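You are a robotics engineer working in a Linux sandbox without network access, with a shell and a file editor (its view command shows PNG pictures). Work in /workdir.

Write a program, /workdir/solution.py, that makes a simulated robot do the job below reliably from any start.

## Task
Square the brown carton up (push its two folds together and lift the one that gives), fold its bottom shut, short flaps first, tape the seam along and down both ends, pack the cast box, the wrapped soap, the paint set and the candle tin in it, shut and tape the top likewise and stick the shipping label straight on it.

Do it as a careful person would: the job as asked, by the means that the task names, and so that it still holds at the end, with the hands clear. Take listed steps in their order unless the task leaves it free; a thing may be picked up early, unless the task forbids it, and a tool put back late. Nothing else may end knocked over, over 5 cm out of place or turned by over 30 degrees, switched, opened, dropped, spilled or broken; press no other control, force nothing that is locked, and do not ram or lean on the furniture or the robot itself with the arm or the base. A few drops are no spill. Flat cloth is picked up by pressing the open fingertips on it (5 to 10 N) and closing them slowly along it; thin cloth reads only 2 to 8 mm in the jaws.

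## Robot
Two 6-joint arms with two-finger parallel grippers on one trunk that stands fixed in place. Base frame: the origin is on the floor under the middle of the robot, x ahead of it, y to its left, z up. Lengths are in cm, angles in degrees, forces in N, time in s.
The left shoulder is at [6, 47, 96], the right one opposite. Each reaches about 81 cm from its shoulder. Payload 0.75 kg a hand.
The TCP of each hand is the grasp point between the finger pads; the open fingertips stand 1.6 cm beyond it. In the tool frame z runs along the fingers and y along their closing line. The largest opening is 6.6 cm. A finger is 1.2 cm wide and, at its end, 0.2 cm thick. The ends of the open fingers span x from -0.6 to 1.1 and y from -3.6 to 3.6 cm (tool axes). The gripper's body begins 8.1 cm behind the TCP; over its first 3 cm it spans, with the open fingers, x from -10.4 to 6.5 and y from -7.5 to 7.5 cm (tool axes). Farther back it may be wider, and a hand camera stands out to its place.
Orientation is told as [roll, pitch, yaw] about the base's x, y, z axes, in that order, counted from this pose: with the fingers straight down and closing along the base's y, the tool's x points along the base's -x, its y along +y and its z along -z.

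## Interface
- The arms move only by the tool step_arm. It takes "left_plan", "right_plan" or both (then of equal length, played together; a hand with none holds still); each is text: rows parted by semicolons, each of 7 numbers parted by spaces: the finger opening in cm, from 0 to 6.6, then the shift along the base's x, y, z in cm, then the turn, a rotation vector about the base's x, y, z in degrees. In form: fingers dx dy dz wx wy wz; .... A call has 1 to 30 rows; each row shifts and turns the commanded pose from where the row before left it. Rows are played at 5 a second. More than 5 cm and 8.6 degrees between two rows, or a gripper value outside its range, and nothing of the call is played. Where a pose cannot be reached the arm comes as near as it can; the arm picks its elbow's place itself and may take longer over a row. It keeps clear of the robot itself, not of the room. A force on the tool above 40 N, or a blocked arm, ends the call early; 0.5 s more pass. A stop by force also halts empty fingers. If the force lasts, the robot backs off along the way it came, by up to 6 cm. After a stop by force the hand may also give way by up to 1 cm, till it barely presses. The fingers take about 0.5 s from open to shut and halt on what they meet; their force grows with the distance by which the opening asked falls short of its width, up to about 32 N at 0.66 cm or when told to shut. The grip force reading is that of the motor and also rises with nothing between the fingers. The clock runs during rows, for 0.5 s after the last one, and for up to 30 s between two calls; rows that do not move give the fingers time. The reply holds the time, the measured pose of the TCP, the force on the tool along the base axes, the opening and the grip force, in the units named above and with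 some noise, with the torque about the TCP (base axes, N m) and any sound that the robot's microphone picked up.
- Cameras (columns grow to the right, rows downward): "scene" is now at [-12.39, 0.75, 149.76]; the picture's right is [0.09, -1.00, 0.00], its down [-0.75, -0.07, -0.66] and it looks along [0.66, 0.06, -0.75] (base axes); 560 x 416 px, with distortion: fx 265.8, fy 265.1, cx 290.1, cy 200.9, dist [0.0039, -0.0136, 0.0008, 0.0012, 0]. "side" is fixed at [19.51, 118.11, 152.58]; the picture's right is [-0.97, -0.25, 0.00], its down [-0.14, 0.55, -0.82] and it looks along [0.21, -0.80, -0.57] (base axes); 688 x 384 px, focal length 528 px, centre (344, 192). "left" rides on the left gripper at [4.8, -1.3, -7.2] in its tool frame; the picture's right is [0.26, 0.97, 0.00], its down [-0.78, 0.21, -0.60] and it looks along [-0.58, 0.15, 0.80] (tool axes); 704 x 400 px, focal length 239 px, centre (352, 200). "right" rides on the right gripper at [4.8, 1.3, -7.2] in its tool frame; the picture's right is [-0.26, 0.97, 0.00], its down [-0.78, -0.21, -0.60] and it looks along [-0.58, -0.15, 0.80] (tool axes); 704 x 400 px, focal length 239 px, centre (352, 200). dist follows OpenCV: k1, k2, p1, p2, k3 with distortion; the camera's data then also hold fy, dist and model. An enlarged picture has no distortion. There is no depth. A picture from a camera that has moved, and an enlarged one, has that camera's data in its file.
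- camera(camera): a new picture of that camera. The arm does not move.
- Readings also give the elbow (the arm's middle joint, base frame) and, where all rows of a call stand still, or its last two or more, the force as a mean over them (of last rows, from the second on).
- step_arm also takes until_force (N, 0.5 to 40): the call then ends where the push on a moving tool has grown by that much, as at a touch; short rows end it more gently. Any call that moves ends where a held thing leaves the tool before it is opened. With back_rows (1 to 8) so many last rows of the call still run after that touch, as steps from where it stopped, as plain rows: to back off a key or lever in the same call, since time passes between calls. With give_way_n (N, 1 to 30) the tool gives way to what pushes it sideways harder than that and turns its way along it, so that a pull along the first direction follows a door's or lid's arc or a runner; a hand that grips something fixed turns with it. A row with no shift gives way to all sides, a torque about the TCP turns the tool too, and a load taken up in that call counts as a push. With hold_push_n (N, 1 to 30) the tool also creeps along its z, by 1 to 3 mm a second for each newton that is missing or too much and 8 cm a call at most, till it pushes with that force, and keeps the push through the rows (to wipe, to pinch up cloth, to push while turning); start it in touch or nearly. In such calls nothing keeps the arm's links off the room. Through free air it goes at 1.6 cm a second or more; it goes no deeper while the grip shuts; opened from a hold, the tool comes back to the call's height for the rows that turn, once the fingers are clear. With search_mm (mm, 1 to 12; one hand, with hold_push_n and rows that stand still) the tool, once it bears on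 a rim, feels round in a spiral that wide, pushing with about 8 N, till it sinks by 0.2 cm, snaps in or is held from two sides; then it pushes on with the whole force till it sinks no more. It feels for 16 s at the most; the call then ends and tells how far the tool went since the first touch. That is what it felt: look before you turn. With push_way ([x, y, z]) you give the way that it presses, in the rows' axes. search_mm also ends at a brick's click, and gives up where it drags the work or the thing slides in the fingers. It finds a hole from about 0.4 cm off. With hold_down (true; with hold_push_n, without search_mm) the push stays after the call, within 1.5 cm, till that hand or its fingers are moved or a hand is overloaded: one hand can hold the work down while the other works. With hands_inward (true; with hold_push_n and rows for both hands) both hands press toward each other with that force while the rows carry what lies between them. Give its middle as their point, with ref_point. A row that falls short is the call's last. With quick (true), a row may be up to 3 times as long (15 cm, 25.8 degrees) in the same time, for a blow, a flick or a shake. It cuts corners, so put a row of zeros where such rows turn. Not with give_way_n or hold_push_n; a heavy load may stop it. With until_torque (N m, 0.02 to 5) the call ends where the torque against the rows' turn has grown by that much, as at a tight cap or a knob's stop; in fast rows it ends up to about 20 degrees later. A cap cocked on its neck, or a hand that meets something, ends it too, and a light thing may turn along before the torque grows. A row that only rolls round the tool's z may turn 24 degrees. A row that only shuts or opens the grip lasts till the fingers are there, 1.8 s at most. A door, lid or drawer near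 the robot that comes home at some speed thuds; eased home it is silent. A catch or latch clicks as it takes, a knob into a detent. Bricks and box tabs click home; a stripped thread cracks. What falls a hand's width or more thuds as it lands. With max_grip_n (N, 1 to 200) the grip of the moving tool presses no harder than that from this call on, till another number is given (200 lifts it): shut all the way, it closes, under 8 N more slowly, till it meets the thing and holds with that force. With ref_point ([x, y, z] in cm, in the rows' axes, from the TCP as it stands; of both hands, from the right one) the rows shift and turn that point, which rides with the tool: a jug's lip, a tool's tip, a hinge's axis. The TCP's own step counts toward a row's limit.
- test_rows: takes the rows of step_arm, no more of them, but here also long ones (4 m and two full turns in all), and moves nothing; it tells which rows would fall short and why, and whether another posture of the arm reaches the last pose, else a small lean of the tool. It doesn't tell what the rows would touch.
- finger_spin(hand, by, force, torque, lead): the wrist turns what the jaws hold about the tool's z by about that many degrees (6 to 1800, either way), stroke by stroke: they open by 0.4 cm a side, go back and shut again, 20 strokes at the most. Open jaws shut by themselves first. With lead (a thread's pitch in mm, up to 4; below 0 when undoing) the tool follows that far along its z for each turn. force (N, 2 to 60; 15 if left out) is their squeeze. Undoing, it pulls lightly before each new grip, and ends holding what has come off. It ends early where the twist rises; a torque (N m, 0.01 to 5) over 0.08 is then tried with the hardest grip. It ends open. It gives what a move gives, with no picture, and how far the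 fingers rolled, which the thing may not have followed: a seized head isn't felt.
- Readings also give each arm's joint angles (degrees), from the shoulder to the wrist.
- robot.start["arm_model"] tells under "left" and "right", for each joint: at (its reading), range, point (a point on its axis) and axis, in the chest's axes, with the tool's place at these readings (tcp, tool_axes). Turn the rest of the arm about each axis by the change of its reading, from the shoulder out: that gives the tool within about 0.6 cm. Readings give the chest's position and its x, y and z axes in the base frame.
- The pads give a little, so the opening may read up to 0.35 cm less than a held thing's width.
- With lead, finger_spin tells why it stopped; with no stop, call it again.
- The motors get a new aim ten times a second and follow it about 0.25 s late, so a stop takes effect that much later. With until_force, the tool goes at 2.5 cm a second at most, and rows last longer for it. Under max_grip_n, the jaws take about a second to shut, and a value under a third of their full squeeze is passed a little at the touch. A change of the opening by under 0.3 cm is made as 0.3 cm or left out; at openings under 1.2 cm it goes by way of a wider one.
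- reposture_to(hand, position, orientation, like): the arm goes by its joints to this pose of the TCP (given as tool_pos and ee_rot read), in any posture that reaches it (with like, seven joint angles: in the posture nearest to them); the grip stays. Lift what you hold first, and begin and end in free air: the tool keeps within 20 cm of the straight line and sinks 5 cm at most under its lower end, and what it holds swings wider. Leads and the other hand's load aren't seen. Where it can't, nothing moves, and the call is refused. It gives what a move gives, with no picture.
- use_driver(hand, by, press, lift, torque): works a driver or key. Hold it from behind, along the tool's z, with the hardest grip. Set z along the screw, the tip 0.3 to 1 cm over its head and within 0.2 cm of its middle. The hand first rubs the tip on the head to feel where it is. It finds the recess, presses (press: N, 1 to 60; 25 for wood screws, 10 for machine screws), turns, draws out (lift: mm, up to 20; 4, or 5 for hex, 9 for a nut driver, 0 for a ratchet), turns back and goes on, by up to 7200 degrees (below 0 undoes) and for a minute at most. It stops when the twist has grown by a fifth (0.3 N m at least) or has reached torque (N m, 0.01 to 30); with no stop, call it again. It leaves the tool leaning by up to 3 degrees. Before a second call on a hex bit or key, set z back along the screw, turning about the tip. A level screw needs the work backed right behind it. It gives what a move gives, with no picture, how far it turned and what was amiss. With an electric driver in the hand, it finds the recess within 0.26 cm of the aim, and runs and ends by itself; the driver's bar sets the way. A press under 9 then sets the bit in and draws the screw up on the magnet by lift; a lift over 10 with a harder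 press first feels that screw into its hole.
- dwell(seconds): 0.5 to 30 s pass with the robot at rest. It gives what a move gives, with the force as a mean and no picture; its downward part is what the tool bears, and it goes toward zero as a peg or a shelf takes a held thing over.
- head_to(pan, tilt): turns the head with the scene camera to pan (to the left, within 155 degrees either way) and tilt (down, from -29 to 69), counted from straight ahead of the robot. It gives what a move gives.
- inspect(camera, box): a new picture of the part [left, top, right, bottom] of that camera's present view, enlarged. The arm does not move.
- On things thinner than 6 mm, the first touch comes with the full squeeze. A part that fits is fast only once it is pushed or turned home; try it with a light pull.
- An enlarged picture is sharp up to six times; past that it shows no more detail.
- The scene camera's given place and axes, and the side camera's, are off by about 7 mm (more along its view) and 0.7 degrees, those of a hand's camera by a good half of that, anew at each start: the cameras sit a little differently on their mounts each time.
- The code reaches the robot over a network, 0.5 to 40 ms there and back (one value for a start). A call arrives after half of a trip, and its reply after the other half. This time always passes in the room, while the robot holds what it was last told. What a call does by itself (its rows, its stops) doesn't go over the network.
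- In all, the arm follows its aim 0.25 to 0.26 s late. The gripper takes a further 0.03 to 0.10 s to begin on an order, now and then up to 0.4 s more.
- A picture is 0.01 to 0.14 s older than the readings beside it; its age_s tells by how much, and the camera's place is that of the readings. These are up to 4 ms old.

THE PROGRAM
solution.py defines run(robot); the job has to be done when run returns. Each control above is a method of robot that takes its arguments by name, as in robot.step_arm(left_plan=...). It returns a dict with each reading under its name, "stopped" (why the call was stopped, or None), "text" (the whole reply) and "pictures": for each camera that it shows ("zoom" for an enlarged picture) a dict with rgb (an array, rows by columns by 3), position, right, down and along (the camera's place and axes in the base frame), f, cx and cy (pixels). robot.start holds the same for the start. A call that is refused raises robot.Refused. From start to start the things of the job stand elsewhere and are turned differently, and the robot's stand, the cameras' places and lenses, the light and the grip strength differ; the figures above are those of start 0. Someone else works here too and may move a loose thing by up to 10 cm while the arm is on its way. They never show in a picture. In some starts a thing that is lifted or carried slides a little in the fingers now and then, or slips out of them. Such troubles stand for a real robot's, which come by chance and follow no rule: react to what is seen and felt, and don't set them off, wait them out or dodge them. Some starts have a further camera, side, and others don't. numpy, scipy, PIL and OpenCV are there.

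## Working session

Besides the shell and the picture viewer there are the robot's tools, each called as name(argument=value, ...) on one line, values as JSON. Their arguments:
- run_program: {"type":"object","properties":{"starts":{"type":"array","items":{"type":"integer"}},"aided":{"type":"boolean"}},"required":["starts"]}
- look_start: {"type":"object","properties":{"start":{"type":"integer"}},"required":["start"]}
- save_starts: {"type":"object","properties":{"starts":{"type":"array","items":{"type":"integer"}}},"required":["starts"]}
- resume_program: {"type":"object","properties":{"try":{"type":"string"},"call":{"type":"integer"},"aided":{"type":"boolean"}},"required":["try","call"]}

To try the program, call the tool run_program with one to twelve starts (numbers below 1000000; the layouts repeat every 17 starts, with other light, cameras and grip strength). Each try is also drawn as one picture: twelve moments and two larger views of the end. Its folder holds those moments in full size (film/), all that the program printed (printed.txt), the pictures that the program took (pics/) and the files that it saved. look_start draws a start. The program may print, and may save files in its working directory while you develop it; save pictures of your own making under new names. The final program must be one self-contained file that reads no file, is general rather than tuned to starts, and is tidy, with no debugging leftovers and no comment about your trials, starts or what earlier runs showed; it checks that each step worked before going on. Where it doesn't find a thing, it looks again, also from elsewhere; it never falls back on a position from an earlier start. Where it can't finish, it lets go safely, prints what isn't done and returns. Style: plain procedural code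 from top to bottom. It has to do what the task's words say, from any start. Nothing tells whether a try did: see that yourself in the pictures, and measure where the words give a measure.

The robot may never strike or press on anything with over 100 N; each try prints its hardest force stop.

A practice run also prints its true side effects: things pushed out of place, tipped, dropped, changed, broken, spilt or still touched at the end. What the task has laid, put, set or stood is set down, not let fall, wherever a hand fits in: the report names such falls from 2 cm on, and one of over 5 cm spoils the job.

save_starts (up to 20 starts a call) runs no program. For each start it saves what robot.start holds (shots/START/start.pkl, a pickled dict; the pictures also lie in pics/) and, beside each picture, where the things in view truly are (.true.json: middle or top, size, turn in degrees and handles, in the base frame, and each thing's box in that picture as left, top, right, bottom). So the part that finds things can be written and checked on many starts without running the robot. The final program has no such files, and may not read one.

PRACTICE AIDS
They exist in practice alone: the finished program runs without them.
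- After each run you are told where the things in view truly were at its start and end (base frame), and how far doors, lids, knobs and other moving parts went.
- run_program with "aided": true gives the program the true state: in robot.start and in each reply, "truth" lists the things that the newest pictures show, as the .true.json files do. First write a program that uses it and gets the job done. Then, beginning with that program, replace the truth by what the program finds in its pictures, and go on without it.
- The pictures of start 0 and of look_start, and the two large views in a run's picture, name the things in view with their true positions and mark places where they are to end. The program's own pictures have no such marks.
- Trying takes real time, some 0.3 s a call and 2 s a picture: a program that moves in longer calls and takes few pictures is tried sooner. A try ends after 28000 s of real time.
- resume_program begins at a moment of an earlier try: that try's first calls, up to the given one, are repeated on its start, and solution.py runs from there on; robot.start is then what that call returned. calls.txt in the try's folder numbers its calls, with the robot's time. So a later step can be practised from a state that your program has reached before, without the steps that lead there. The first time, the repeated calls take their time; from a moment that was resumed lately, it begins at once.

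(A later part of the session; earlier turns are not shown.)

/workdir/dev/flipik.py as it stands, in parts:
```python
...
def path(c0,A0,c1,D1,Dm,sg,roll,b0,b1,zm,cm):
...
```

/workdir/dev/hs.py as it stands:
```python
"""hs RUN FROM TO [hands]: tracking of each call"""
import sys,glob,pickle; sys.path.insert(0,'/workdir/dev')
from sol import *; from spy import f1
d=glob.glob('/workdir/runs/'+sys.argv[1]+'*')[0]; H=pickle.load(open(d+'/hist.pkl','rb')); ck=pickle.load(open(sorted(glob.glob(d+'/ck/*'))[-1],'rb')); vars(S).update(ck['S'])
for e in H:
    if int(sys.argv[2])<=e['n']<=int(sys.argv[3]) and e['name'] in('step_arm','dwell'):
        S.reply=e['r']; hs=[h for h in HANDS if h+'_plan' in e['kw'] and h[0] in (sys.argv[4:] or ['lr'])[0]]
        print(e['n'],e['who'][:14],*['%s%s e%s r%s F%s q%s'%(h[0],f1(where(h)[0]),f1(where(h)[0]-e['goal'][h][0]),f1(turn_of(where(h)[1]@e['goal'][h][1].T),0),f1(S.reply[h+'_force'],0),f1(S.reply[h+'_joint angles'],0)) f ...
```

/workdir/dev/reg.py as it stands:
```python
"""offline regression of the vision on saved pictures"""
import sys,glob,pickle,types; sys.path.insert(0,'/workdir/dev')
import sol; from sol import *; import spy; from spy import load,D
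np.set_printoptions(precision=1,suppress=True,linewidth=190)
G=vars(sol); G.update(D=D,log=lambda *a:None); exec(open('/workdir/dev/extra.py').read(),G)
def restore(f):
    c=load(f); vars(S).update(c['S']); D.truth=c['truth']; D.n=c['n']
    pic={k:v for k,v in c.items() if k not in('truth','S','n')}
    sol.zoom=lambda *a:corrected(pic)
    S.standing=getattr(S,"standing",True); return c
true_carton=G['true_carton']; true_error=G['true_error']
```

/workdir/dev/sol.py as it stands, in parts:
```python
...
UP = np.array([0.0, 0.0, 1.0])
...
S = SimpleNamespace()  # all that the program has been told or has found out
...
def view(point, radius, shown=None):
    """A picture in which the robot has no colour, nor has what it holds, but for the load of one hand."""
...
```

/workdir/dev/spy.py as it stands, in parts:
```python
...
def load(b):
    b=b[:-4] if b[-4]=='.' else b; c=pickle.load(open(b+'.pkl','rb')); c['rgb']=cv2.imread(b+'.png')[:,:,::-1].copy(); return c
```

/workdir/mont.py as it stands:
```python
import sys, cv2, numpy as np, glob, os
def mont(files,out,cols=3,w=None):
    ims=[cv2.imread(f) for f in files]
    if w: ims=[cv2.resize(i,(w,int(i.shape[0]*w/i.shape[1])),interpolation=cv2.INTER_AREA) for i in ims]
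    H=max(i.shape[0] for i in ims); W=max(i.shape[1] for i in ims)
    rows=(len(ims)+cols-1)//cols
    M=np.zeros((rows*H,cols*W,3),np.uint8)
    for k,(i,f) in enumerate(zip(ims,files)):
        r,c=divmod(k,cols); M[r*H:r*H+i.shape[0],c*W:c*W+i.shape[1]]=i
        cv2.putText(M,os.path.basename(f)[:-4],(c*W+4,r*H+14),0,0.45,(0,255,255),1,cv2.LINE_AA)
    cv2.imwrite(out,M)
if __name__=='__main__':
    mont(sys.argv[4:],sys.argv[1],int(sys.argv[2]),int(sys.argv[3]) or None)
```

```bash
cd /workdir; ./lgs 088_start265 2 3 | cut -c1-170| tail -32; echo; ./lgs 088_start267 8 8 | cut -c1-170; ./lgs 088_start261 8 8 | cut -c1-170
```

```text
 34 on r e(0.1,0.2,0.6) F(-3,-5,22) | (29.1,-16.4,74.2) -68 0
 35 dragged r e(0.4,0.2,0.7) F(-6,-8,14) | (30.8,-12.6,74.2) -68 0
 39 tube 2 err [-0.16 -0.34 -1. ] 0.91 | (30.8,-12.6,74.2) -68 0
 39 chose (array([ 30.64, -12.94, 21. ]), array([ 34.94, -24.14, 5. ]), 1) room 1.1
 42 down l(27.4,-1.2,74.3) e(0.2,0.0,0.5) F(-6,10,11) w0.0 r(40.4,-38.4,74.3) e(-0.0,0.0,0.4) F(-8,-3,15) | (30.8,-12.6,74.2) -68 0
 44 in l(27.5,-1.2,74.3) e(0.2,0.0,0.2) F(-1,5,-1) w0.0 r(39.6,-37.1,74.4) e(-0.0,-0.9,-0.3) F(8,-8,-3) | (30.7,-11.9,74.2) -69 0
 45 arc l e(0.2,0.1,0.1) F(-2,8,6) w0.0 r e(0.8,-1.8,-0.5) F(5,-13,-4) lw=29 | (30.5,-11.9,74.6) -70 2
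 46 arc l e(0.5,0.3,-0.1) F(1,3,-1) w0.0 r e(0.9,-1.5,0.2) F(10,-14,8) lbf=5 lw=52 | (31.3,-11.7,74.2) -68 0
 47 risen? 1.00 lbf=5 lw=52 | (31.3,-11.7,74.2) -68 0
 49 risen l e(1.1,0.6,-0.1) F(5,0,2) w0.0 r e(0.7,0.0,1.0) F(7,-1,10) lw=95 | (36.1,-23.1,74.5) -88 2
 53 tube 38 err [-0.8 -0.58 -0.25] 0.96 | (35.8,-23.3,74.2) -86 0
 53 chose (array([ 35. , -23.88, 3.75]), array([ 35. , -23.88, 3.75]), 1) room 1.1
 56 down l(35.4,-11.8,74.5) e(0.2,-0.1,0.5) F(-6,8,8) w0.0 r(36.4,-45.9,83.9) e(-0.1,-0.0,0.1) F(1,-0,3) lw=34 | (35.8,-23.3,74.2) -86 0
 58 in l(35.6,-11.8,74.5) e(0.4,-0.1,0.1) F(2,-3,0) w0.0 r(36.1,-42.6,83.7) e(-0.1,-0.1,-0.1) F(5,-1,-3) lw=37 | (35.8,-22.7,74.2) -86 0
 59 arc l e(0.3,0.0,-0.1) F(5,-7,-2) w0.0 r e(0.2,-0.1,-0.0) F(2,-1,-4) lw=54 | (35.9,-22.7,74.3) -85 1
 60 risen l e(0.7,0.3,-0.2) F(-5,11,5) w0.0 r e(0.6,-0.1,0.9) F(-5,-2,14) lw=94 | (36.2,-23.5,74.2) -85 0
 61 left r e(0.6,-0.0,0.8) F(-4,-2,14) lw=94 | (36.2,-23.5,74.2) -85 0
 62 136 r e(0.5,-0.3,0.9) F(-6,-9,17) lw=135 | (36.4,-24.2,74.2) -85 0
 62 chose [ 34.48 -15.9 3.75] room 1.2
 68 tube 90 err [-0.46 -0.2 -0.23] 0.95 | (35.5,-16.7,74.2) -85 0
 68 == 3 standing it on end t=142 wall=288
 68 chose (array([ 31.5, -10.5, 10. ]), 96) room -0.5
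 72 gripped l e(0.1,0.3,-0.3) F(-1,-1,2) w0.3 r e(0.1,-0.0,-0.2) F(0,-0,2) w0.3 | (35.5,-16.5,74.2) -85 0
 73 ! tip_up<stand_on_end ['left hand out of reach, approached as far as the arm can: row 17 (row 17: the arm is stretched; short by 0.5 cm and 2.0 degrees)']
 73 aloft l e(0.0,0.0,0.0) F(-2,7,-1) w0.3 r e(0.0,0.0,0.0) F(-4,-7,-3) w0.3 lbf=4 | (32.2,-15.6,83.8) -84 42
 75 stood l e(-0.5,-0.4,1.8) F(-9,10,11) w0.3 r e(0.3,0.2,0.3) F(-5,-5,6) w0.3 rbf=7 ltf=8 | (24.8,-10.8,88.3) -78 93
 79 stood l e(0.1,-0.1,2.3) F(-7,8,14) w0.3 r e(0.7,0.1,1.2) F(-2,-5,14) w0.3 lbf=-6 rbf=8 | (29.0,-10.8,86.4) -78 77
 83 stood l e(-0.8,-0.4,1.6) F(-11,9,9) w0.3 r e(-0.1,0.4,1.4) F(-12,-8,17) w0.4 rbf=7 | (33.8,-9.5,83.8) -79 55
 90 carton [ 29.94 -10.4 100.81] [ 7.35 1.26 -0.19] 0.82 0 0 0 rw=85 | (30.1,-10.2,78.7) -79 23
 91 carton [ 30. -10.5 101.88] [7.41 1.16 0.88] 0.84 0 0 0 rw=85 | (30.1,-10.2,78.7) -79 23
 92 carton [ 30.05 -10.5 101.25] [7.46 1.16 0.25] 0.86 0 0 0 rw=85 | (30.1,-10.2,78.7) -79 23
 93 == 4 shutting and taping the bottom t=221 wall=460

374 == 8 sticking the label on t=835 wall=1500
376 again feeder [41.05 32.35 -1.63] err [ 0.85 0.05 -0.63] 0.96
377 ! travel<come_to ["left hand out of reach, approached as far as the arm can: row 2 (row 2: the arm would meet the robot's body; short by 2.0 cm and 1.0 degrees)"]
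378 again feeder [41.05 32.35 -1.63] err [ 0.85 0.05 -0.63] 0.96
379 on feeder [41.05 32.35 -2. ] 0.96
380 ! arrive<take_label ["left hand out of reach, approached as far as the arm can: row 1 (row 1: the arm would meet the robot's body; short by 1.7 cm and 0.0 degrees)"]
381 ! arrive<take_label ["left hand out of reach, approached as far as the arm can: row 1 (row 1: the arm would meet the robot's body; short by 1.6 cm and 0.0 degrees)"]
382 ! arrive<take_label ["left hand out of reach, approached as far as the arm can: row 1 (row 1: the arm would meet the robot's body; short by 1.6 cm and 0.0 degrees)"]
383 ! take_label<stick_label ["left hand out of reach, approached as far as the arm can: row 1 (row 1: the arm would meet the robot's body; short by 0.8 cm and 0.0 degree
384 label l e(0.0,-0.0,-0.1) F(-4,7,14) w0.0 ktf=90 | (36.3,-16.0,79.0) 167 90
385 ! take_label<stick_label ["left hand out of reach, approached as far as the arm can: row 1 (row 1: the arm would meet the robot's body; short by 0.7 cm and 0.0 degree
388 label [-5.1 2.82 40.54] 0.40 [37.6, 32.4, 81.5] -91.0 [ 38.02 -8.55 167. ]
389 on feeder [41.11 32.35 -1.58] 0.83
392 again feeder [41.05 32.35 -1.75] err [ 0.85 0.05 -0.75] 0.96
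393 ! travel<come_to ["left hand out of reach, approached as far as the arm can: row 2 (row 2: the arm would meet the robot's body; short by 0.5 cm and 0.0 degrees)"]
394 again feeder [40.99 32.35 -1.91] err [ 0.79 0.05 -0.91] 0.96
395 on feeder [41.05 32.35 -1.91] 0.96
396 ! arrive<take_label ["left hand out of reach, approached as far as the arm can: row 1 (row 1: the arm would meet the robot's body; short by 1.3 cm and 0.0 degrees)"]
397 ! arrive<take_label ["left hand out of reach, approached as far as the arm can: row 1 (row 1: the arm would meet the robot's body; short by 1.6 cm and 0.0 degrees)"]
398 ! arrive<take_label ["left hand out of reach, approached as far as the arm can: row 1 (row 1: the arm would meet the robot's body; short by 1.6 cm and 0.0 degrees)"]
399 ! take_label<stick_label ["left hand out of reach, approached as far as the arm can: row 1 (row 1: the arm would meet the robot's body; short by 0.8 cm and 0.0 degree
400 label l e(0.0,-0.0,-0.0) F(-6,5,10) w0.0 ktf=90 | (36.3,-16.0,79.0) 167 90
401 ! take_label<stick_label ["left hand out of reach, approached as far as the arm can: row 1 (row 1: the arm would meet the robot's body; short by 0.8 cm and 0.0 degree
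404 label [-5.3 2.98 34.94] 0.38 [37.6, 32.4, 81.5] -91.0 [ 38.02 -8.55 167. ]
405 on feeder [41.09 32.35 -1.54] 0.83
408 again feeder [41.05 32.35 -2.07] err [ 0.85 0.05 -1.07] 0.95
409 ! travel<come_to ["left hand out of reach, approached as far as the arm can: row 2 (row 2: the arm would meet the robot's body; short by 0.5 cm and 0.0 degrees)"]
410 again feeder [41.05 32.35 -1.67] err [ 0.85 0.05 -0.67] 0.94
411 on feeder [41.05 32.35 -2.04] 0.96
412 ! arrive<take_label ["left hand out of reach, approached as far as the arm can: row 1 (row 1: the arm would meet the robot's body; short by 1.4 cm and 0.0 degrees)"]
413 ! arrive<take_label ["left hand out of reach, approached as far as the arm can: row 1 (row 1: the arm would meet the robot's body; short by 1.6 cm and 0.0 degrees)"]
414 ! arrive<take_label ["left hand out of reach, approached as far as the arm can: row 1 (row 1: the arm would meet the robot's body; short by 1.6 cm and 0.0 degrees)"]
415 ! take_label<stick_label ["left hand out of reach, approached as far as the arm can: row 1 (row 1: the arm would meet the robot's body; short by 0.8 cm and 0.0 degree
416 label l e(0.0,-0.0,0.0) F(-2,3,6) w0.0 ktf=90 | (36.3,-16.0,79.0) 167 90
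417 ! take_label<stick_label ["left hand out of reach, approached as far as the arm can: row 1 (row 1: the arm would meet the robot's body; short by 0.8 cm and 0.0 degree
420 label [-4.98 2.76 41.25] 0.40 [37.6, 32.4, 81.5] -91.0 [ 38.02 -8.55 167. ]
421 on feeder [41.09 32.35 0.09] 0.83
422 FAILED Trouble('I cannot take the label') ftf=91 ktf=90 ltf=99 | (36.3,-16.0,79.0) 167 90 
348 == 8 sticking the label on t=790 wall=1416
350 again feeder [50.16 22.7 -0.38] err [ 0.06 -0.3 -0.38] 0.91
352 again feeder [50.16 22.76 -0.54] err [ 0.06 -0.24 -0.54] 0.94
353 on feeder [50.16 22.7 -0.54] 0.96
356 label l e(0.2,-0.0,0.1) F(-11,6,14) w0.1 ftf=90 ktf=90 ltf=98 lw=89
360 label [ 4.98 -3.1 -19.42] 0.85 [39.8, -3.2, 92.6] -105.0 [ 39.41 -6.95 164. ]
362 carton [ 39.12 -7.1 164.38] [-0.29 -0.15 0.38] 0.65 ftf=90 ktf=90 ltf=98 rtf=91 | (37.3,-14.3,79.0) 164 90
367 pressed r e(-0.2,-0.2,0.3) F(-1,-2,9) w2.0 ftf=90 ktf=90 ltf=98 rtf=91 | (37.3,-14.3,79.0) 164 90
376 carton [ 39.34 -6.74 164.82] [-0.24 -0.13 -0.18] 0.90 95 90 90 | (37.6,-14.0,79.0) 165 90
378 label [-5.62 3.3 19.21] 0.95 [33.6, -0.1, 84.0] -85.0 [ 39.58 -6.61 165. ]
378 == END t=853 wall=1531 | (37.6,-14.0,79.0) 165 90
```

```bash
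cd /workdir; python3 mont.py v/a.png 3 560 runs/088_start261/my/360*.png runs/088_start259/my/503*.png runs/088_start267/my/379*.png; ./lgs 088_start256 6 7 | cut -c1-190 | grep -v -E "saw0|true \(" | tail -75
```

```text
453 saw tape gun [ 8.57 -68.68 -45.36] 0.4 err [-41.83 -31.08 -88.36]
457 carton [ 40.12 -7.72 158.66] [-1.73 -3.33 29.66] 0.65 95 90 90 | (35.9,-9.2,79.0) 129 90
457 carton [ 39.42 -8.12 162.91] [-2.43 -3.73 33.91] 0.66 95 50 90 | (35.9,-9.2,79.0) 129 90
457 carton [ 39.54 -6.62 167.41] [-2.31 -2.23 38.41] 0.65 95 90 50 | (35.9,-9.2,79.0) 129 90
457 carton [ 38.58 -6.16 160.91] [-3.27 -1.77 31.91] 0.69 95 50 50 | (35.9,-9.2,79.0) 129 90
458 carton [ 41.86 -3.66 129.85] [0.01 0.73 0.85] 0.96 95 90 90 | (35.9,-9.2,79.0) 129 90
458 carton [ 41.7 -3.8 129.85] [-0.15 0.59 0.85] 0.95 95 50 90 | (35.9,-9.2,79.0) 129 90
458 carton [ 41.92 -3.62 129.85] [0.07 0.77 0.85] 1.00 95 90 50 | (35.9,-9.2,79.0) 129 90
458 carton [ 41.74 -3.72 130.22] [-0.11 0.67 1.22] 0.99 95 50 50 | (35.9,-9.2,79.0) 129 90
459 check tape gun err [ -1.94 -10.9 -24.74]
460 again tape gun [ 50.78 -43.82 17.45] err [ 0.38 -6.22 -25.55] 0.01
461 again tape gun [ 49.42 -35.26 32.24] err [ -0.98 2.34 -10.76] 0.40
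463 saw tape gun [ 8.57 -68.68 -45.36] 0.4 err [-41.83 -31.08 -88.36]
465 saw tape gun [ 8.57 -68.68 -45.36] 0.4 err [-41.83 -31.08 -88.36]
468 saw tape gun [ 8.57 -68.68 -45.36] 0.4 err [-41.83 -31.08 -88.36]
471 tape [ 0.01 -0.01 -0.01 -0.02 -0.31 -0.09 -0.08 0. -0. -0.01 -0.05] [0.01 0.01 0.01 0.19 0.23]
473 carton [ 41.88 -3.62 130.47] [0.03 0.77 1.47] 0.92 ftf=54 ktf=39 ltf=99 rtf=87 | (35.9,-9.2,79.0) 129 90
475 right l(45.2,4.1,84.5) e(-3.2,2.3,2.1) F(-6,5,8) r(40.7,-3.8,84.5) e(0.0,0.9,1.7) F(0,0,15) ftf=91 ktf=41 ltf=99 rtf=93 | (35.9,-9.2,79.0) 129 90
476 ! fold_long_flaps<fold_shut ['left hand out of reach, approached as far as the arm can: row 10 (row 10: joint 2 at its end (1 is at the shoulder); short by 0.6 cm and
476 long l(45.9,5.9,89.2) e(0.0,0.0,0.0) F(0,0,1) r(40.7,-3.9,84.4) e(0.0,0.8,1.6) F(-1,-1,20) ftf=91 ktf=42 ltf=99 rtf=95 | (35.9,-9.2,79.0) 129 90
480 carton [ 41.72 -4.04 130.87] [0.06 0.54 0.87] 0.79 70 10 10 | (35.8,-9.5,79.0) 130 90
480 carton [ 41.62 -3.98 130.28] [-0.04 0.6 0.28] 0.79 0 10 10 | (35.8,-9.5,79.0) 130 90
480 carton [ 41.72 -4.06 130.73] [0.06 0.52 0.73] 0.79 70 0 0 | (35.8,-9.5,79.0) 130 90
480 carton [ 41.56 -3.98 130.61] [-0.1 0.6 0.61] 0.96 70 50 50 | (35.8,-9.5,79.0) 130 90
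481 check tape gun err [ -1.94 -10.9 -24.74]
482 again tape gun [ 53.08 -44.38 11.75] err [ 2.68 -6.78 -31.25] 0.12
483 again tape gun [ 49.42 -35.08 32.75] err [ -0.98 2.52 -10.25] 0.41
485 saw tape gun [ 8.57 -68.68 -45.36] 0.4 err [-41.83 -31.08 -88.36]
487 saw tape gun [ 8.57 -68.68 -45.36] 0.4 err [-41.83 -31.08 -88.36]
490 saw tape gun [ 8.57 -68.68 -45.36] 0.4 err [-41.83 -31.08 -88.36]
494 carton [ 41.56 -3.98 130.24] [-0.1 0.6 0.24] 0.94 ftf=54 ktf=42 ltf=99 rtf=87 | (35.8,-9.5,79.0) 130 90
496 130 l e(0.6,-1.5,3.2) F(10,-15,17) r e(-0.9,1.5,2.4) F(-9,1,20) ftf=91 ktf=43 ltf=144 rtf=97 | (37.6,-12.0,79.0) 136 90
499 carton [ 42.7 -5.98 135.3 ] [-0.1 0.71 1.3 ] 0.96 40 50 50 | (37.3,-12.0,79.0) 134 90
499 carton [ 42.7 -5.98 135.05] [-0.1 0.71 1.05] 0.85 0 50 50 | (37.3,-12.0,79.0) 134 90
499 carton [ 42.72 -5.98 135.42] [-0.08 0.71 1.42] 0.79 40 0 0 | (37.3,-12.0,79.0) 134 90
499 carton [ 42.7 -5.98 135.3 ] [-0.1 0.71 1.3 ] 0.96 40 50 50 | (37.3,-12.0,79.0) 134 90
500 check tape gun err [ -1.94 -10.9 -24.74]
501 again tape gun [ 53.14 -44.38 11.75] err [ 2.74 -6.78 -31.25] 0.12
502 again tape gun [ 49.42 -35.08 32.58] err [ -0.98 2.52 -10.42] 0.41
504 saw tape gun [ 8.57 -68.68 -45.36] 0.4 err [-41.83 -31.08 -88.36]
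506 saw tape gun [ 8.57 -68.68 -45.36] 0.4 err [-41.83 -31.08 -88.36]
509 saw tape gun [ 8.57 -68.68 -45.36] 0.4 err [-41.83 -31.08 -88.36]
513 carton [ 42.82 -5.92 135.59] [0.02 0.77 1.59] 0.91 ftf=54 ktf=41 ltf=99 rtf=87 | (37.3,-12.0,79.0) 134 90
515 130 l e(0.4,-1.3,3.4) F(9,-14,16) r e(-0.5,1.1,3.1) F(-22,-7,23) ftf=90 ktf=43 ltf=99 rtf=90 | (39.2,-14.0,79.0) 141 90
518 carton [ 43.9 -7.28 141.78] [-0.11 0.67 0.78] 0.89 40 50 50 | (39.2,-13.9,79.0) 141 90
518 carton [ 43.96 -7.28 141.99] [-0.05 0.67 0.99] 0.83 0 50 50 | (39.2,-13.9,79.0) 141 90
518 carton [ 43.88 -7.28 141.23] [-0.13 0.67 0.23] 0.79 40 0 0 | (39.2,-13.9,79.0) 141 90
518 carton [ 43.9 -7.28 141.78] [-0.11 0.67 0.78] 0.89 40 50 50 | (39.2,-13.9,79.0) 141 90
519 check tape gun err [ -1.94 -10.9 -24.74]
520 again tape gun [ 51.34 -43.82 23.62] err [ 0.94 -6.22 -19.38] 0.00
521 again tape gun [ 49.36 -35.2 32.41] err [ -1.04 2.4 -10.59] 0.40
523 saw tape gun [ 8.57 -68.68 -45.36] 0.4 err [-41.83 -31.08 -88.36]
525 saw tape gun [ 8.57 -68.68 -45.36] 0.4 err [-41.83 -31.08 -88.36]
528 saw tape gun [ 8.57 -68.68 -45.36] 0.4 err [-41.83 -31.08 -88.36]
532 carton [ 44.04 -7.22 141.78] [0.03 0.73 0.78] 0.87 ftf=54 ktf=41 ltf=99 rtf=87 | (39.2,-13.9,79.0) 141 90
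534 130 l e(0.8,-1.3,3.3) F(11,-14,16) r e(-0.5,1.4,2.3) F(-20,-8,19) ftf=91 ktf=42 ltf=134 rtf=102 | (42.4,-16.1,79.0) 148 90
537 carton [ 46.36 -9.22 146.46] [-0.04 0.79 2.46] 0.88 40 50 50 | (41.9,-16.2,79.0) 144 90
537 carton [ 46.28 -9.26 145.15] [-0.12 0.75 1.15] 0.82 0 50 50 | (41.9,-16.2,79.0) 144 90
537 carton [ 46.26 -9.34 145.04] [-0.14 0.67 1.04] 0.80 40 0 0 | (41.9,-16.2,79.0) 144 90
537 carton [ 46.36 -9.22 146.46] [-0.04 0.79 2.46] 0.88 40 50 50 | (41.9,-16.2,79.0) 144 90
538 carton [ 46.28 -9.3 146.46] [-0.12 0.71 2.46] 0.87 40 50 50 | (41.9,-16.2,79.0) 144 90
538 carton [ 46.36 -9.28 145.53] [-0.04 0.73 1.53] 0.83 0 50 50 | (41.9,-16.2,79.0) 144 90
538 carton [ 46.26 -9.28 145.35] [-0.14 0.73 1.35] 0.78 40 0 0 | (41.9,-16.2,79.0) 144 90
538 carton [ 46.28 -9.3 146.46] [-0.12 0.71 2.46] 0.87 40 50 50 | (41.9,-16.2,79.0) 144 90
539 carton [ 46.26 -9.35 146.96] [-0.14 0.66 2.96] 0.88 40 50 50 | (41.9,-16.2,79.0) 144 90
539 carton [ 46.32 -9.31 146.53] [-0.08 0.7 2.53] 0.89 0 50 50 | (41.9,-16.2,79.0) 144 90
539 carton [ 46.21 -9.22 145.84] [-0.19 0.79 1.84] 0.80 40 0 0 | (41.9,-16.2,79.0) 144 90
539 carton [ 46.26 -9.35 146.96] [-0.14 0.66 2.96] 0.88 40 50 50 | (41.9,-16.2,79.0) 144 90
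540 check tape gun err [ -1.94 -10.9 -24.74]
541 again tape gun [ 51.02 -43.82 20.32] err [ 0.62 -6.22 -22.68] 0.01
542 again tape gun [ 49.3 -35.18 32.64] err [ -1.1 2.42 -10.36] 0.41
544 saw tape gun [ 58.77 -14.61 0.55] 0.4 err [ 8.37 22.99 -42.45]
546 saw tape gun [ 58.77 -14.61 0.55] 0.4 err [ 8.37 22.99 -42.45]
549 saw tape gun [ 58.59 -11.99 -6.74] 0.41 err [ 8.19 25.61 -49.74]
551 FAILED Trouble('the flaps do not fold shut') | (41.9,-16.2,79.0) 144 90 
```

View /workdir/v/a.png

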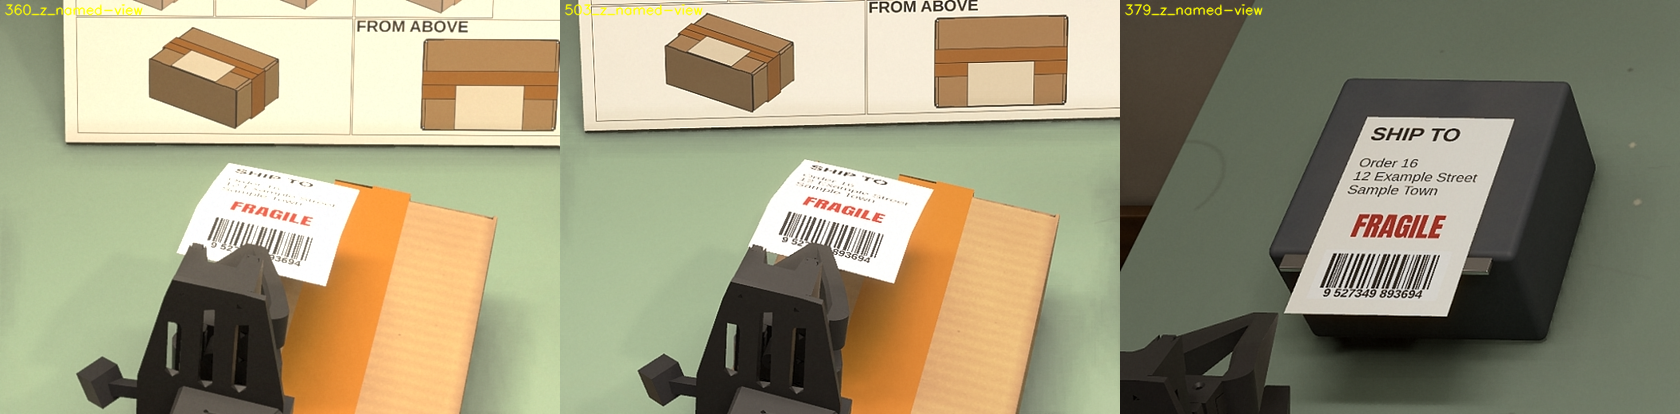

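```bash
cd /workdir; cat > /tmp/cm.py <<'EOF'
import sys; sys.path.insert(0,'/workdir/dev')
from reg import *
pal=np.zeros((256,3),np.uint8); pal[:9]=[(120,160,120),(255,255,255),(200,150,255),(0,255,255),(0,200,0),(60,120,180),(0,140,255),(0,0,255),(40,40,40)]; pal[255]=(255,0,0)
T=[]
for a in sys.argv[1:]:
    r,n=a.split(':'); c=restore(glob.glob('runs/%s/my/%03d*.png'%(r,int(n)))[0]); p=view(0*UP,1,'left'); T.append(np.vstack([c['rgb'][:400,:550,::-1],pal[p['colours']][:400,:550]])); print(S.table_tone)
cv2.imwrite('v/a.png',np.hstack(T))
EOF
python3 /tmp/cm.py 088_start261:360 088_start259:503 088_start256:434;  ./lgs 088_start256 7 7 | cut -c1-170 | head -64 | tail -56
```

```text
[-0.1 -0.2  5.3]
[-0.1 -0.2  5.3]
[-0.1 -0.1  5.2]
323 130 l e(-0.2,0.2,-0.3) F(8,-13,2) r e(-0.2,-0.2,0.4) F(-12,-7,3) ltf=131 rtf=137 | (36.6,-19.3,79.0) 168 90
327 creased l e(0.5,0.2,0.2) F(7,-13,3) w3.4 r e(-0.2,-0.0,-0.1) F(-10,-3,1) w1.1 ltf=170 rtf=138 | (36.3,-19.0,79.0) 167 90
329 ! crease_short_flaps<fold_shut ['left hand out of reach, approached as far as the arm can: row 8 (row 8: the arm is stretched; short by 0.8 cm and 0.0 degrees)']
333 carton [ 38.06 -10.98 167.31] [0.04 0.57 0.31] 1.00 ktf=-61 ltf=99 rtf=82 | (36.3,-19.0,79.0) 167 90
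335 right l(41.4,-2.9,82.2) e(0.9,0.3,-0.2) F(-2,9,2) r(39.0,-12.7,84.4) e(0.8,0.4,1.6) F(-1,-0,17) ftf=91 ktf=-30 ltf=99 rtf=93 | (36.6,-18.6,79.0) 167 90
336 long l(39.5,-10.2,84.5) e(0.6,-0.4,1.7) F(-3,2,12) r(38.9,-12.6,84.4) e(0.7,0.4,1.6) F(-0,-0,20) ftf=91 ktf=91 ltf=99 rtf=95 | (36.6,-18.6,79.0) 167 90
340 held l(31.2,-9.6,84.5) e(-0.0,0.1,1.9) F(-2,-0,11) w3.2 ftf=91 ktf=89 ltf=99 rtf=94 | (36.6,-18.6,79.0) 167 90
341 carton [ 38.2 -10.56 167.35] [-0.12 0.59 0.35] 0.78 ftf=91 ktf=89 ltf=99 rtf=94 | (36.6,-18.6,79.0) 167 90
344 again tape gun [ 48.22 -49.14 16.15] err [0.22 0.66 0.15] 0.97
347 gun r e(-0.4,-0.0,-0.4) F(4,0,5) w2.0 ftf=90 ktf=89 ltf=99 | (36.6,-18.6,79.0) 167 90
350 saw0.79 true (-30.2,34.0,1.2) -est (0.1,-0.3,0.8) dR (1,-6,1) slip (2,-4,-1) (0.7,0.0,0.3)
351 ! travel<start_strip row 12 (right hand): the held thing left the tool; the comma 
352 saw0.04 true (-21.5,8.6,-6.3) -est (-3.1,0.9,-14.9) dR (-135,61,-43) slip (2,-4,-1) (0.7,0.0,0.3)
355 pre heard: snap
356 (-9.1, -2.2, 4) 
357 (-9.3,0.5,7) true (-21.6,8.5,-6.8) -est (-12.0,9.6,-8.1) dR (31,80,26) T-0.01 C (0.1,-0.6,-0.3) 
358 (-11,3.2,8) true (-21.6,8.5,-6.8) -est (-10.5,9.5,-11.2) dR (31,80,25) T0.09 C (0.1,-0.6,-0.3) 
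359 saw0.07 true (-21.6,8.5,-6.8) -est (-10.5,9.5,-11.2) dR (31,80,25) slip (2,-4,-1) (0.7,0.0,0.3)
362 (-9.3, -0.8, 8) 
363 (-4,np.float64(-1.6),9) true (-21.6,8.5,-6.8) -est (-17.8,9.4,-5.5) dR (32,80,25) T-0.13 C (0.1,-0.6,-0.3) 
366 saw 0.08 
368 pre 
369 (-8.6, -2.2, 5.5) 
370 (-8.8, 0.5, 8.5) 
371 (-11,3.2,8) true (-21.6,8.5,-6.8) -est (-10.7,9.4,-10.0) dR (31,81,26) T0.07 C (0.1,-0.6,-0.3) 
372 saw0.07 true (-21.6,8.5,-6.8) -est (-10.7,9.4,-10.0) dR (31,81,26) slip (2,-4,-1) (0.7,0.0,0.3)
375 (-9.3, -0.8, 8) 
376 (-4,np.float64(-1.6),9) true (-21.6,8.5,-6.8) -est (-17.6,9.7,-5.5) dR (32,80,25) T-0.17 C (0.1,-0.6,-0.3) 
379 saw 0.09 
380 pre 
381 (-8.4, -2.2, 6.1) 
382 (-8.600000000000001,0.5,9.1) true (-21.6,8.5,-6.8) -est (-13.4,10.6,-6.8) dR (31,80,25) T0.01 C (0.1,-0.6,-0.3) 
383 (-11,3.2,8) true (-21.6,8.5,-6.8) -est (-10.8,9.7,-10.0) dR (31,80,25) T0.07 C (0.1,-0.6,-0.3) 
384 saw0.08 true (-21.6,8.5,-6.8) -est (-10.8,9.7,-10.0) dR (31,80,25) slip (2,-4,-1) (0.7,0.0,0.3)
387 (-9.3, -0.8, 8) 
388 (-4,np.float64(-1.6),9) true (-21.6,8.5,-6.8) -est (-17.7,9.3,-5.5) dR (32,80,25) T-0.13 C (0.1,-0.6,-0.3) 
391 saw 0.09 
393 pre 
394 (-8.4, -2.2, 6.1) 
395 (-8.600000000000001,0.5,9.1) true (-21.6,8.5,-6.8) -est (-13.5,8.6,-6.7) dR (32,81,26) T-0.04 C (0.1,-0.6,-0.3) 
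396 (-11,3.2,8) true (-21.6,8.5,-6.8) -est (-10.7,9.6,-9.8) dR (31,80,26) T0.08 C (0.1,-0.6,-0.3) 
397 saw0.10 true (-21.6,8.5,-6.8) -est (-10.7,9.6,-9.8) dR (31,80,26) slip (2,-4,-1) (0.7,0.0,0.3)
400 (-9.3, -0.8, 8) 
401 (-4,np.float64(-1.6),9) true (-21.6,8.5,-6.8) -est (-17.9,9.3,-5.5) dR (32,80,25) T-0.11 C (0.1,-0.6,-0.3) 
404 saw 0.09 
405 pre 
406 (-8.0, -2.2, 7.300000000000001) 
407 (-8.200000000000001,0.5,10.3) true (-21.6,8.5,-6.8) -est (-13.5,9.3,-7.1) dR (33,80,24) T-0.03 C (0.1,-0.6,-0.3) 
408 (-11,3.2,8) true (-21.6,8.5,-6.8) -est (-10.4,9.4,-10.3) dR (31,80,25) T0.09 C (0.1,-0.6,-0.3) 
409 saw0.08 true (-21.6,8.5,-6.8) -est (-10.4,9.4,-10.3) dR (31,80,25) slip (2,-4,-1) (0.7,0.0,0.3)
412 (-9.3, -0.8, 8) 
413 (-4,np.float64(-1.6),9) true (-21.6,8.5,-6.8) -est (-17.8,9.5,-5.3) dR (32,80,25) T-0.14 C (0.1,-0.6,-0.3) 
416 carton [ 39.6 -8.12 161.98] [-2.15 -3.63 32.98] 0.60 ftf=53 ktf=20 ltf=99 rtf=86 | (35.8,-9.3,79.0) 129 90
417 saw 0.11 
418 (3.5, np.float64(-1.6), 9) 
419 saw 0.14 
```

```bash
cd /workdir; python3 dev/hs.py 088_start256 346 352 r | cut -c1-130; python3 - <<'EOF'
import pickle,glob
H=pickle.load(open('/workdir/runs/088_start256/hist.pkl','rb'))
for h in H:
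    if h['n']==351: print(h['r']['text'][:900]); print(h['kw'])
for n in (350,352,359,461):
    c=pickle.load(open(glob.glob('/workdir/runs/088_start256/my/%03d*.pkl'%n)[0],'rb')); print(n,c['truth']['red tape gun'])
EOF
python3 mont.py v/a.png 3 560 runs/088_start256/my/350*.png runs/088_start256/my/352*.png runs/088_start256/my/461*.png
```

```text
346 take_gun<tape_ r(43.7,-52.2,74.3) e(-0.2,0.0,-0.1) r(-0,-0,-0) F(3,0,4) q(-8,28,0,114,-2,38,151) fbf=90 kbf=90 lbf=90 ftf=90 k
347 jaws<take_gun r(43.5,-52.2,74.1) e(-0.4,-0.0,-0.4) r(-0,-0,-0) F(4,0,5) q(-8,29,0,114,-2,38,150) fbf=90 kbf=90 lbf=90 ftf=90 k
348 lift<take_gun r(44.4,-52.2,95.3) e(0.5,-0.1,-1.1) r(0,1,-0) F(-0,0,-8) q(-8,8,0,98,-2,77,150) fbf=90 kbf=90 lbf=90 ftf=90 ktf=
349 jaws<take_gun r(44.4,-52.2,95.6) e(0.6,-0.0,-0.8) r(0,1,-0) F(4,-1,-6) q(-8,8,0,97,-2,77,150) fbf=90 kbf=90 lbf=90 ftf=90 ktf=
351 travel<start_s r(50.7,-40.3,99.4) e(-3.0,-9.4,-3.0) r(6,22,-52) F(-4,1,-2) q(3,11,0,88,11,72,78) fbf=90 kbf=90 lbf=90 ftf=90 k
clock: 811.7
left_tool_pos: [30.28, -9.52, 85.55]
left_ee_rot: [1.0, -34.6, -12.6]
left_force: [-2.5, 5.6, 2.9]
left_torque: [-0.14, -0.02, -0.03]
left_width: 3.19
left_gripper_force: 0.1
left_joint angles: [76.4, 51.1, 0.0, 54.8, -35.3, 63.1, 77.3]
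left_elbow: [12.38, 20.71, 110.2]
right_tool_pos: [50.13, -41.34, 100.61]
right_ee_rot: [11.1, 8.7, -77.3]
right_force: [-4.2, 1.3, -1.9]
right_torque: [0.08, -0.17, -0.02]
right_width: 0.0
right_gripper_force: 25.8
right_joint angles: [2.7, 10.6, 0.0, 87.8, 10.9, 72.3, 78.3]
right_elbow: [17.42, -46.49, 124.4]
right joints allow a turn about the tool's z of: [90.0, -250.0]
chest position: [-0.02, 0.03, 95.99]
chest axes: [[1.0, 0.0, 0.0001], [0.0, 1.0, -0.0001], [-0.0001, 0.0001, 1.0]]
head pan, tilt: [0.0, 41.9]
stopped in row 12 (right hand): the held thing left the tool; the commanded pose is now the measured one
{'right_plan': '0.000 0.742 1.011 -0.337 0.898 -0.182 6.969; 0.000 0.713 1.037 -0.343 0.867 -0.253 6.959; 0.000 0.656 0.924 0.228 0.726 -1.139 6.753; 0.000 0.634 0.944 0.239 0.630 -1.211 6.751; 0.000 0.611 0.963 0.250 0.537 -1.285 6.745; 0.000 0.587 0.981 0.261 0.447 -1.362 6.736; 0.000 0.563 0.999 0.272 0.359 -1.442 6.723; 0.000 0.538 1.016 0.283 0.275 -1.525 6.708; 0.000 0.513 1.032 0.293 0.193 -1.609 6.688; 0.000 0.487 1.047 0.304 0.115 -1.697 6.666; 0.000 0.460 1.061 0.315 0.040 -1.786 6.640; 0.000 0.433 1.075 0.325 -0.032 -1.878 6.611; 0.000 0.405 1.088 0.336 -0.100 -1.971 6.579; 0.000 0.376 1.100 0.346 -0.165 -2.067 6.543; 0.000 0.348 1.111 0.357 -0.226 -2.164 6.504; 0.000 0.318 1.121 0.367 -0.283 -2.262 6.462; 0.000 0.289 1.131 0.377 -0.337 -2.362 6.417; 0.000 0.259 1.139 0.387 -0.386 -2.463 6.369; 0.000 0.229 1.146 0.396 -0.432 -2.565 6.318; 0.000 0.198 1.153 0.406 -0.473 -2.668 6.264'}
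350 {'name': 'red tape gun', 'centre': [48.7, -49.3, 94.8], 'size': [30.7, 12.5, 5.8], 'yaw': 16.0, 'tilt': 42, 'foot_top_z': [82.0, 107.6], 'handles': [[42.6, -52.9, 101.1]], 't': 807.8, 'n': 350}
352 {'name': 'red tape gun', 'centre': [50.4, -37.6, 76.7], 'size': [30.7, 12.5, 5.8], 'yaw': 43.0, 'tilt': 176, 'foot_top_z': [72.8, 80.7], 'handles': [[42.4, -42.7, 76.2]], 't': 811.7, 'n': 352}
359 {'name': 'red tape gun', 'centre': [50.4, -37.6, 76.7], 'size': [30.7, 12.5, 5.8], 'yaw': 43.0, 'tilt': 176, 'foot_top_z': [72.7, 80.8], 'handles': [[42.4, -42.7, 76.1]], 't': 827.9, 'n': 359}
461 {'name': 'red tape gun', 'centre': [50.4, -37.6, 76.7], 'size': [30.7, 12.5, 5.8], 'yaw': 43.0, 'tilt': 176, 'foot_top_z': [72.7, 80.8], 'handles': [[42.4, -42.7, 76.1]], 't': 994.5, 'n': 461}
```

View /workdir/v/a.png

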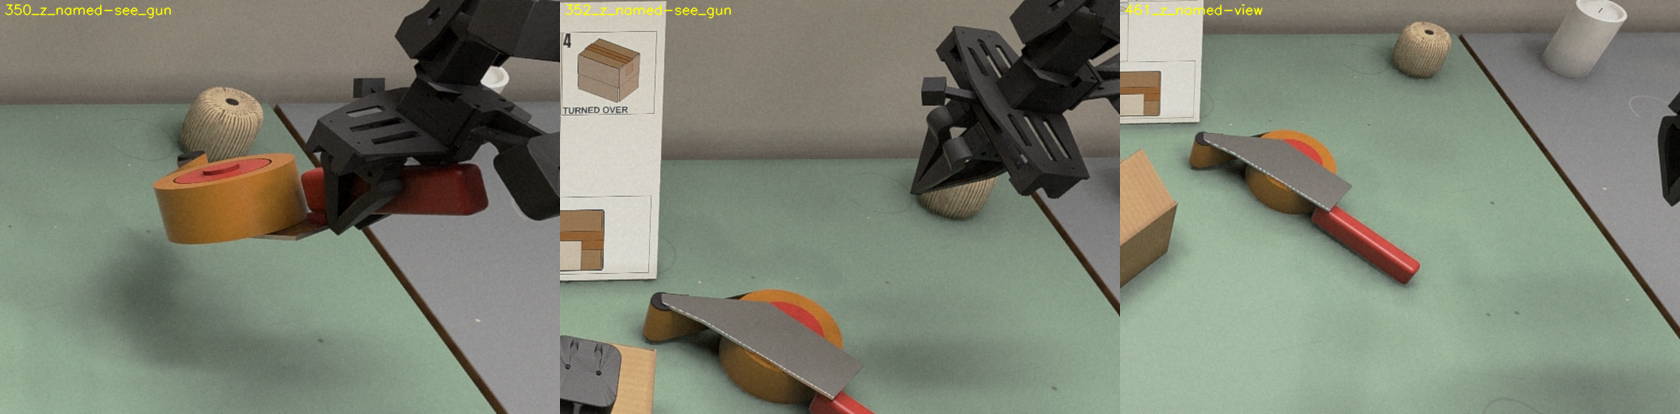

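```bash
cd /workdir; grep -H "held thing left" runs/0[78]*/log.txt | grep -v -E "jaws<|crease_short" | cut -c6-150; cat > /tmp/t6.py <<'EOF'
import pickle,glob
for f in sorted(glob.glob('/workdir/runs/08[458]*/hist.pkl')):
    H=pickle.load(open(f,'rb')); o=[]
    for i,h in enumerate(H):
        if h['who'].startswith('lift<take_gun'): o.append('%.2f/%.2f/%.2f(%.0f)'%(H[i-1]['r']['right_width'],h['r']['right_width'],H[i+1]['r']['right_width'],H[i+1]['r']['right_gripper_force']))
    if o: print(f[14:26],*o)
EOF
python3 /tmp/t6.py
```

```text
084_start206/log.txt:142   ! travel<put_back row 17 (right hand): the held thing left the tool; the comma ['heard: thud']
084_start206/log.txt:236   ! travel<put_back row 14 (right hand): the held thing left the tool; the comma ['heard: thud']
088_start256/log.txt:351   ! travel<start_strip row 12 (right hand): the held thing left the tool; the comma 
088_start268/log.txt:231   ! lift<pick_up row 5 (left hand): the held thing left the tool; the command 
084_start206 1.98/2.09/2.09(25) 2.58/2.20/2.17(25)
084_start207 2.20/2.20/2.17(28) 2.20/2.17/2.17(29) 2.24/2.17/2.17(28)
084_start209 2.01/1.95/1.91(33)
084_start213 2.19/2.21/2.19(32) 2.23/2.12/2.09(32)
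084_start218 2.20/2.10/2.06(32)
084_start220 2.30/2.22/2.18(25) 2.22/2.18/2.18(26) 2.18/2.18/2.18(25)
085_start221 2.08/1.94/1.92(33) 1.97/1.92/1.89(33)
085_start223 1.99/1.96/1.93(28) 1.98/1.94/1.92(28) 1.98/1.95/1.92(28) 1.99/1.94/1.91(28) 2.00/1.95/1.93(28)
085_start226 2.20/2.12/2.09(32) 2.06/1.94/1.94(33) 2.20/2.20/2.15(31) 2.03/1.94/1.94(33)
085_start228 2.00/1.96/1.92(33)
085_start232 2.38/2.20/2.17(32) 2.21/2.18/2.16(33) 2.18/2.18/2.16(32) 2.23/2.18/2.16(32) 2.23/2.18/2.17(33) 2.18/2.18/2.17(32)
085_start236 2.20/2.17/2.15(29) 2.23/2.09/2.09(29)
085_start237 2.32/2.18/2.18(21) 2.21/2.18/2.18(20) 2.21/2.18/2.16(20) 2.18/2.21/2.18(21) 2.18/2.18/2.16(20) 2.18/2.18/2.16(21)
088_start256 1.98/1.92/1.89(33) 2.01/1.95/1.92(32)
088_start258 2.22/2.19/2.18(20) 2.19/2.19/2.18(20)
088_start259 2.21/2.18/2.16(20) 2.21/2.21/2.18(20) 2.24/2.18/2.18(20) 2.18/2.18/2.16(20)
088_start261 2.05/1.95/1.92(33) 2.02/1.95/1.94(33)
088_start262 2.19/2.19/2.16(32) 2.19/2.16/2.16(33)
088_start263 2.01/1.92/1.89(28) 1.98/1.95/1.92(28) 1.98/1.95/1.92(28)
088_start264 2.19/2.17/2.15(32) 2.21/2.13/2.11(32)
088_start266 2.31/2.19/2.18(29) 2.19/2.09/2.07(29)
088_start267 2.19/2.04/2.02(32) 2.19/2.18/2.14(33)
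088_start268 2.24/2.21/2.18(31) 2.24/2.21/2.18(31)
088_start269 1.97/1.94/1.90(24) 2.21/2.19/2.16(23)
```

```bash
cd /workdir; sed -n '138,150p;232,240p' runs/084_start206/log.txt | cut -c1-160; ./lgs 088_start268 6 6 | cut -c1-150 | grep -A8 -B4 "held thing"; ./lgs 088_start269 0 8 | grep -B3 -A3 " ! " | grep -v -E "heard|true \(" | cut -c1-170 | grep -B3 -A2 "limit"; python3 - <<'EOF'
import pickle,glob
H=pickle.load(open('/workdir/runs/084_start206/hist.pkl','rb'))
for h in H:
    if 'held thing' in (h['r'].get('stopped') or '') and 'put_back' in h['who']: print(h['n'],h['r']['right_tool_pos'],h['r']['right_ee_rot'],h['r']['right_width'],h['r']['right_gripper_force'])
EOF
```

```text
241   again tape gun [ 50.9  -52.88  77.37] err [ 17.9    7.12 -63.63] 0.34
243   saw tape gun [ 12.04 -34.3   18.97] 0.39 err [-20.96  25.7   57.97]
243   saw paint set [ 23.42 -32.41 -75.15] 0.98 err [ 0.52 -0.11  0.85]
245   saw tape gun [ 12.04 -34.3   18.97] 0.39 err [-20.96  25.7   57.97]
245   saw paint set [ 23.42 -32.41 -75.  ] 0.98 err [ 0.52 -0.11  1.  ]
247   carton [ 34.24  -8.9  150.82] [-20.61   8.98 -43.18] 0.51 95 90 90 lbf=97 lw=92 | (56.7,-25.3,86.4) 14 90
247   carton [ 35.6   -6.48 148.39] [-19.25  11.4  -45.61] 0.50 95 50 90 lbf=97 lw=92 | (56.7,-25.3,86.4) 14 90
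247   carton [ 32.16  -9.22 146.01] [-22.69   8.66 -47.99] 0.52 95 90 50 lbf=97 lw=92 | (56.7,-25.3,86.4) 14 90
247   carton [ 28.02  -1.34 153.2 ] [-26.83  16.54 -40.8 ] 0.49 95 50 50 lbf=97 lw=92 | (56.7,-25.3,86.4) 14 90
248   carton [ 44.28 -16.2  190.07] [-10.57   1.68  -3.93] 0.55 95 90 90 lbf=97 lw=92 | (56.7,-25.3,86.4) 14 90
248   carton [ 44.28 -20.16 193.39] [-10.57  -2.28  -0.61] 0.62 95 50 90 lbf=97 lw=92 | (56.7,-25.3,86.4) 14 90
248   carton [ 43.18 -15.96 153.64] [-11.67   1.92 -40.36] 0.63 95 90 50 lbf=97 lw=92 | (56.7,-25.3,86.4) 14 90
248   carton [ 43.1  -15.84 153.45] [-11.75   2.04 -40.55] 0.61 95 50 50 lbf=97 lw=92 | (56.7,-25.3,86.4) 14 90
319   carton [ 53.84 -18.   192.69] [ 0.26  0.45 -0.31] 0.88 40 50 50 lbf=96 lw=92 | (55.3,-25.9,86.4) 13 90
319   carton [ 53.88 -18.   192.79] [ 0.3   0.45 -0.21] 0.83 0 50 50 lbf=96 lw=92 | (55.3,-25.9,86.4) 13 90
319   carton [ 53.92 -18.06 192.35] [ 0.34  0.39 -0.65] 0.82 40 0 0 lbf=96 lw=92 | (55.3,-25.9,86.4) 13 90
319   carton [ 53.84 -18.   192.69] [ 0.26  0.45 -0.31] 0.88 40 50 50 lbf=96 lw=92 | (55.3,-25.9,86.4) 13 90
320   carton [ 53.82 -18.   192.35] [ 0.24  0.45 -0.65] 0.88 40 50 50 lbf=96 lw=92 | (55.3,-25.9,86.4) 13 90
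320   carton [ 53.82 -17.94 192.66] [ 0.24  0.51 -0.34] 0.82 0 50 50 lbf=96 lw=92 | (55.3,-25.9,86.4) 13 90
320   carton [ 53.88 -18.   192.35] [ 0.3   0.45 -0.65] 0.80 40 0 0 lbf=96 lw=92 | (55.3,-25.9,86.4) 13 90
320   carton [ 53.82 -18.   192.35] [ 0.24  0.45 -0.65] 0.88 40 50 50 lbf=96 lw=92 | (55.3,-25.9,86.4) 13 90
321   check tape gun err [ 9.6  21.22 82.72]
224 carton [ 32.74 -3.26 190.31] [ 0.3 0.23 -0.69] 0.82 0 0 0 | (33.9,-11.0,79.0) -169 90
225 chose [ 32.68 -3.12 190.75] room 2.0
227 again wrapped soap [ 34.03 34.68 -88.25] err [-0.47 0.08 0.75] 1.00
230 holds l e(0.0,-0.1,-0.2) F(-3,2,6) w5.2 ktf=-58 | (33.9,-11.0,79.0) -169 90
231 ! lift<pick_up row 5 (left hand): the held thing left the tool; the command 
231 missed l e(0.0,0.0,0.0) F(-0,0,1) w2.7 ktf=-58 | (33.9,-11.0,79.0) -169 90
235 carton [ 32.68 -3.12 190.75] [ 0.24 0.37 -0.25] 0.96 0 -61 0 | (33.9,-11.0,79.0) -169 90
235 carton [ 32.68 -3.12 190.75] [ 0.24 0.37 -0.25] 0.96 0 -61 0 | (33.9,-11.0,79.0) -169 90
235 carton [ 32.74 -3.18 190.94] [ 0.3 0.31 -0.06] 0.83 0 -30 0 | (33.9,-11.0,79.0) -169 90
235 carton [ 32.72 -3.24 190.06] [ 0.28 0.25 -0.94] 0.82 0 0 0 | (33.9,-11.0,79.0) -169 90
237 again wrapped soap [ 34.17 34.44 -88.21] err [-0.53 0.14 0.79] 1.00
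237 chose [ 32.68 -3.12 190.75] room 2.0
239 again wrapped soap [ 34.23 34.44 -88.29] err [-0.47 0.14 0.71] 1.00
 37 arc l e(0.5,0.1,0.1) F(-1,15,5) w0.0 r e(1.3,-0.8,0.1) F(0,-20,9) lw=38 | (31.2,2.3,74.2) -88 0
 38 arc l e(0.5,0.2,-0.2) F(5,8,1) w0.0 r e(1.5,-0.0,1.1) F(-3,-14,13) lw=59 | (31.2,2.3,74.3) -88 1
 39 risen? 1.00 lw=60 rw=60 | (31.2,2.3,74.3) -88 1
 40 ! raise_walls<square_up row 6 (left hand): F passed its limit at 40 N (the readings 
 40 risen l e(0.0,0.0,0.0) F(-2,-3,4) w0.1 r e(0.0,0.0,0.0) F(-3,-8,6) lw=54 rw=54 | (31.2,0.2,74.3) -90 0
 44 tube 14 err [0.71 0.02 0.63] 0.88 | (31.4,0.1,74.2) -89 0
--
 62 down l(32.7,3.5,74.3) e(0.1,-0.3,0.6) F(-8,16,17) w0.1 r(33.6,-32.8,79.1) e(-0.2,0.2,-0.1) F(0,0,2) lw=19 | (31.6,-8.5,74.2) -87 0
 64 in l(32.6,3.5,74.3) e(0.0,-0.3,0.2) F(-3,5,4) w0.0 r(33.5,-29.5,79.1) e(0.0,0.1,-0.1) F(-2,-2,2) lw=19 | (31.6,-8.3,74.2) -87 0
 65 arc l e(0.1,-0.2,-0.2) F(0,3,-1) w0.0 r e(0.7,-0.2,0.5) F(-3,-15,12) lw=45 | (31.8,-8.0,75.4) -86 6
 66 ! raise_walls<square_up row 19 (right hand): F passed its limit at 47 N (the reading 
 66 risen l e(0.0,0.0,0.0) F(-2,3,4) w0.0 r e(0.0,0.0,0.0) F(2,-3,7) lw=56 | (33.0,-10.5,76.1) -85 9
 67 ! square_up<drive row 5 (right hand): F passed its limit at 40 N (the readings 
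 70 tube 18 err [ 0.38 0.05 -0.66] 0.90 | (32.7,-6.0,74.2) -85 0
 70 chose (array([33.08, -5.95, 4.34]), array([33.31, -8.94, 4.34]), 1) room 1.2
142 [39.07, -44.29, 99.33] [-4.6, -3.1, -140.8] 0.0 20.2
236 [40.38, -44.28, 113.85] [-4.0, -2.8, -139.9] 0.0 19.2
```

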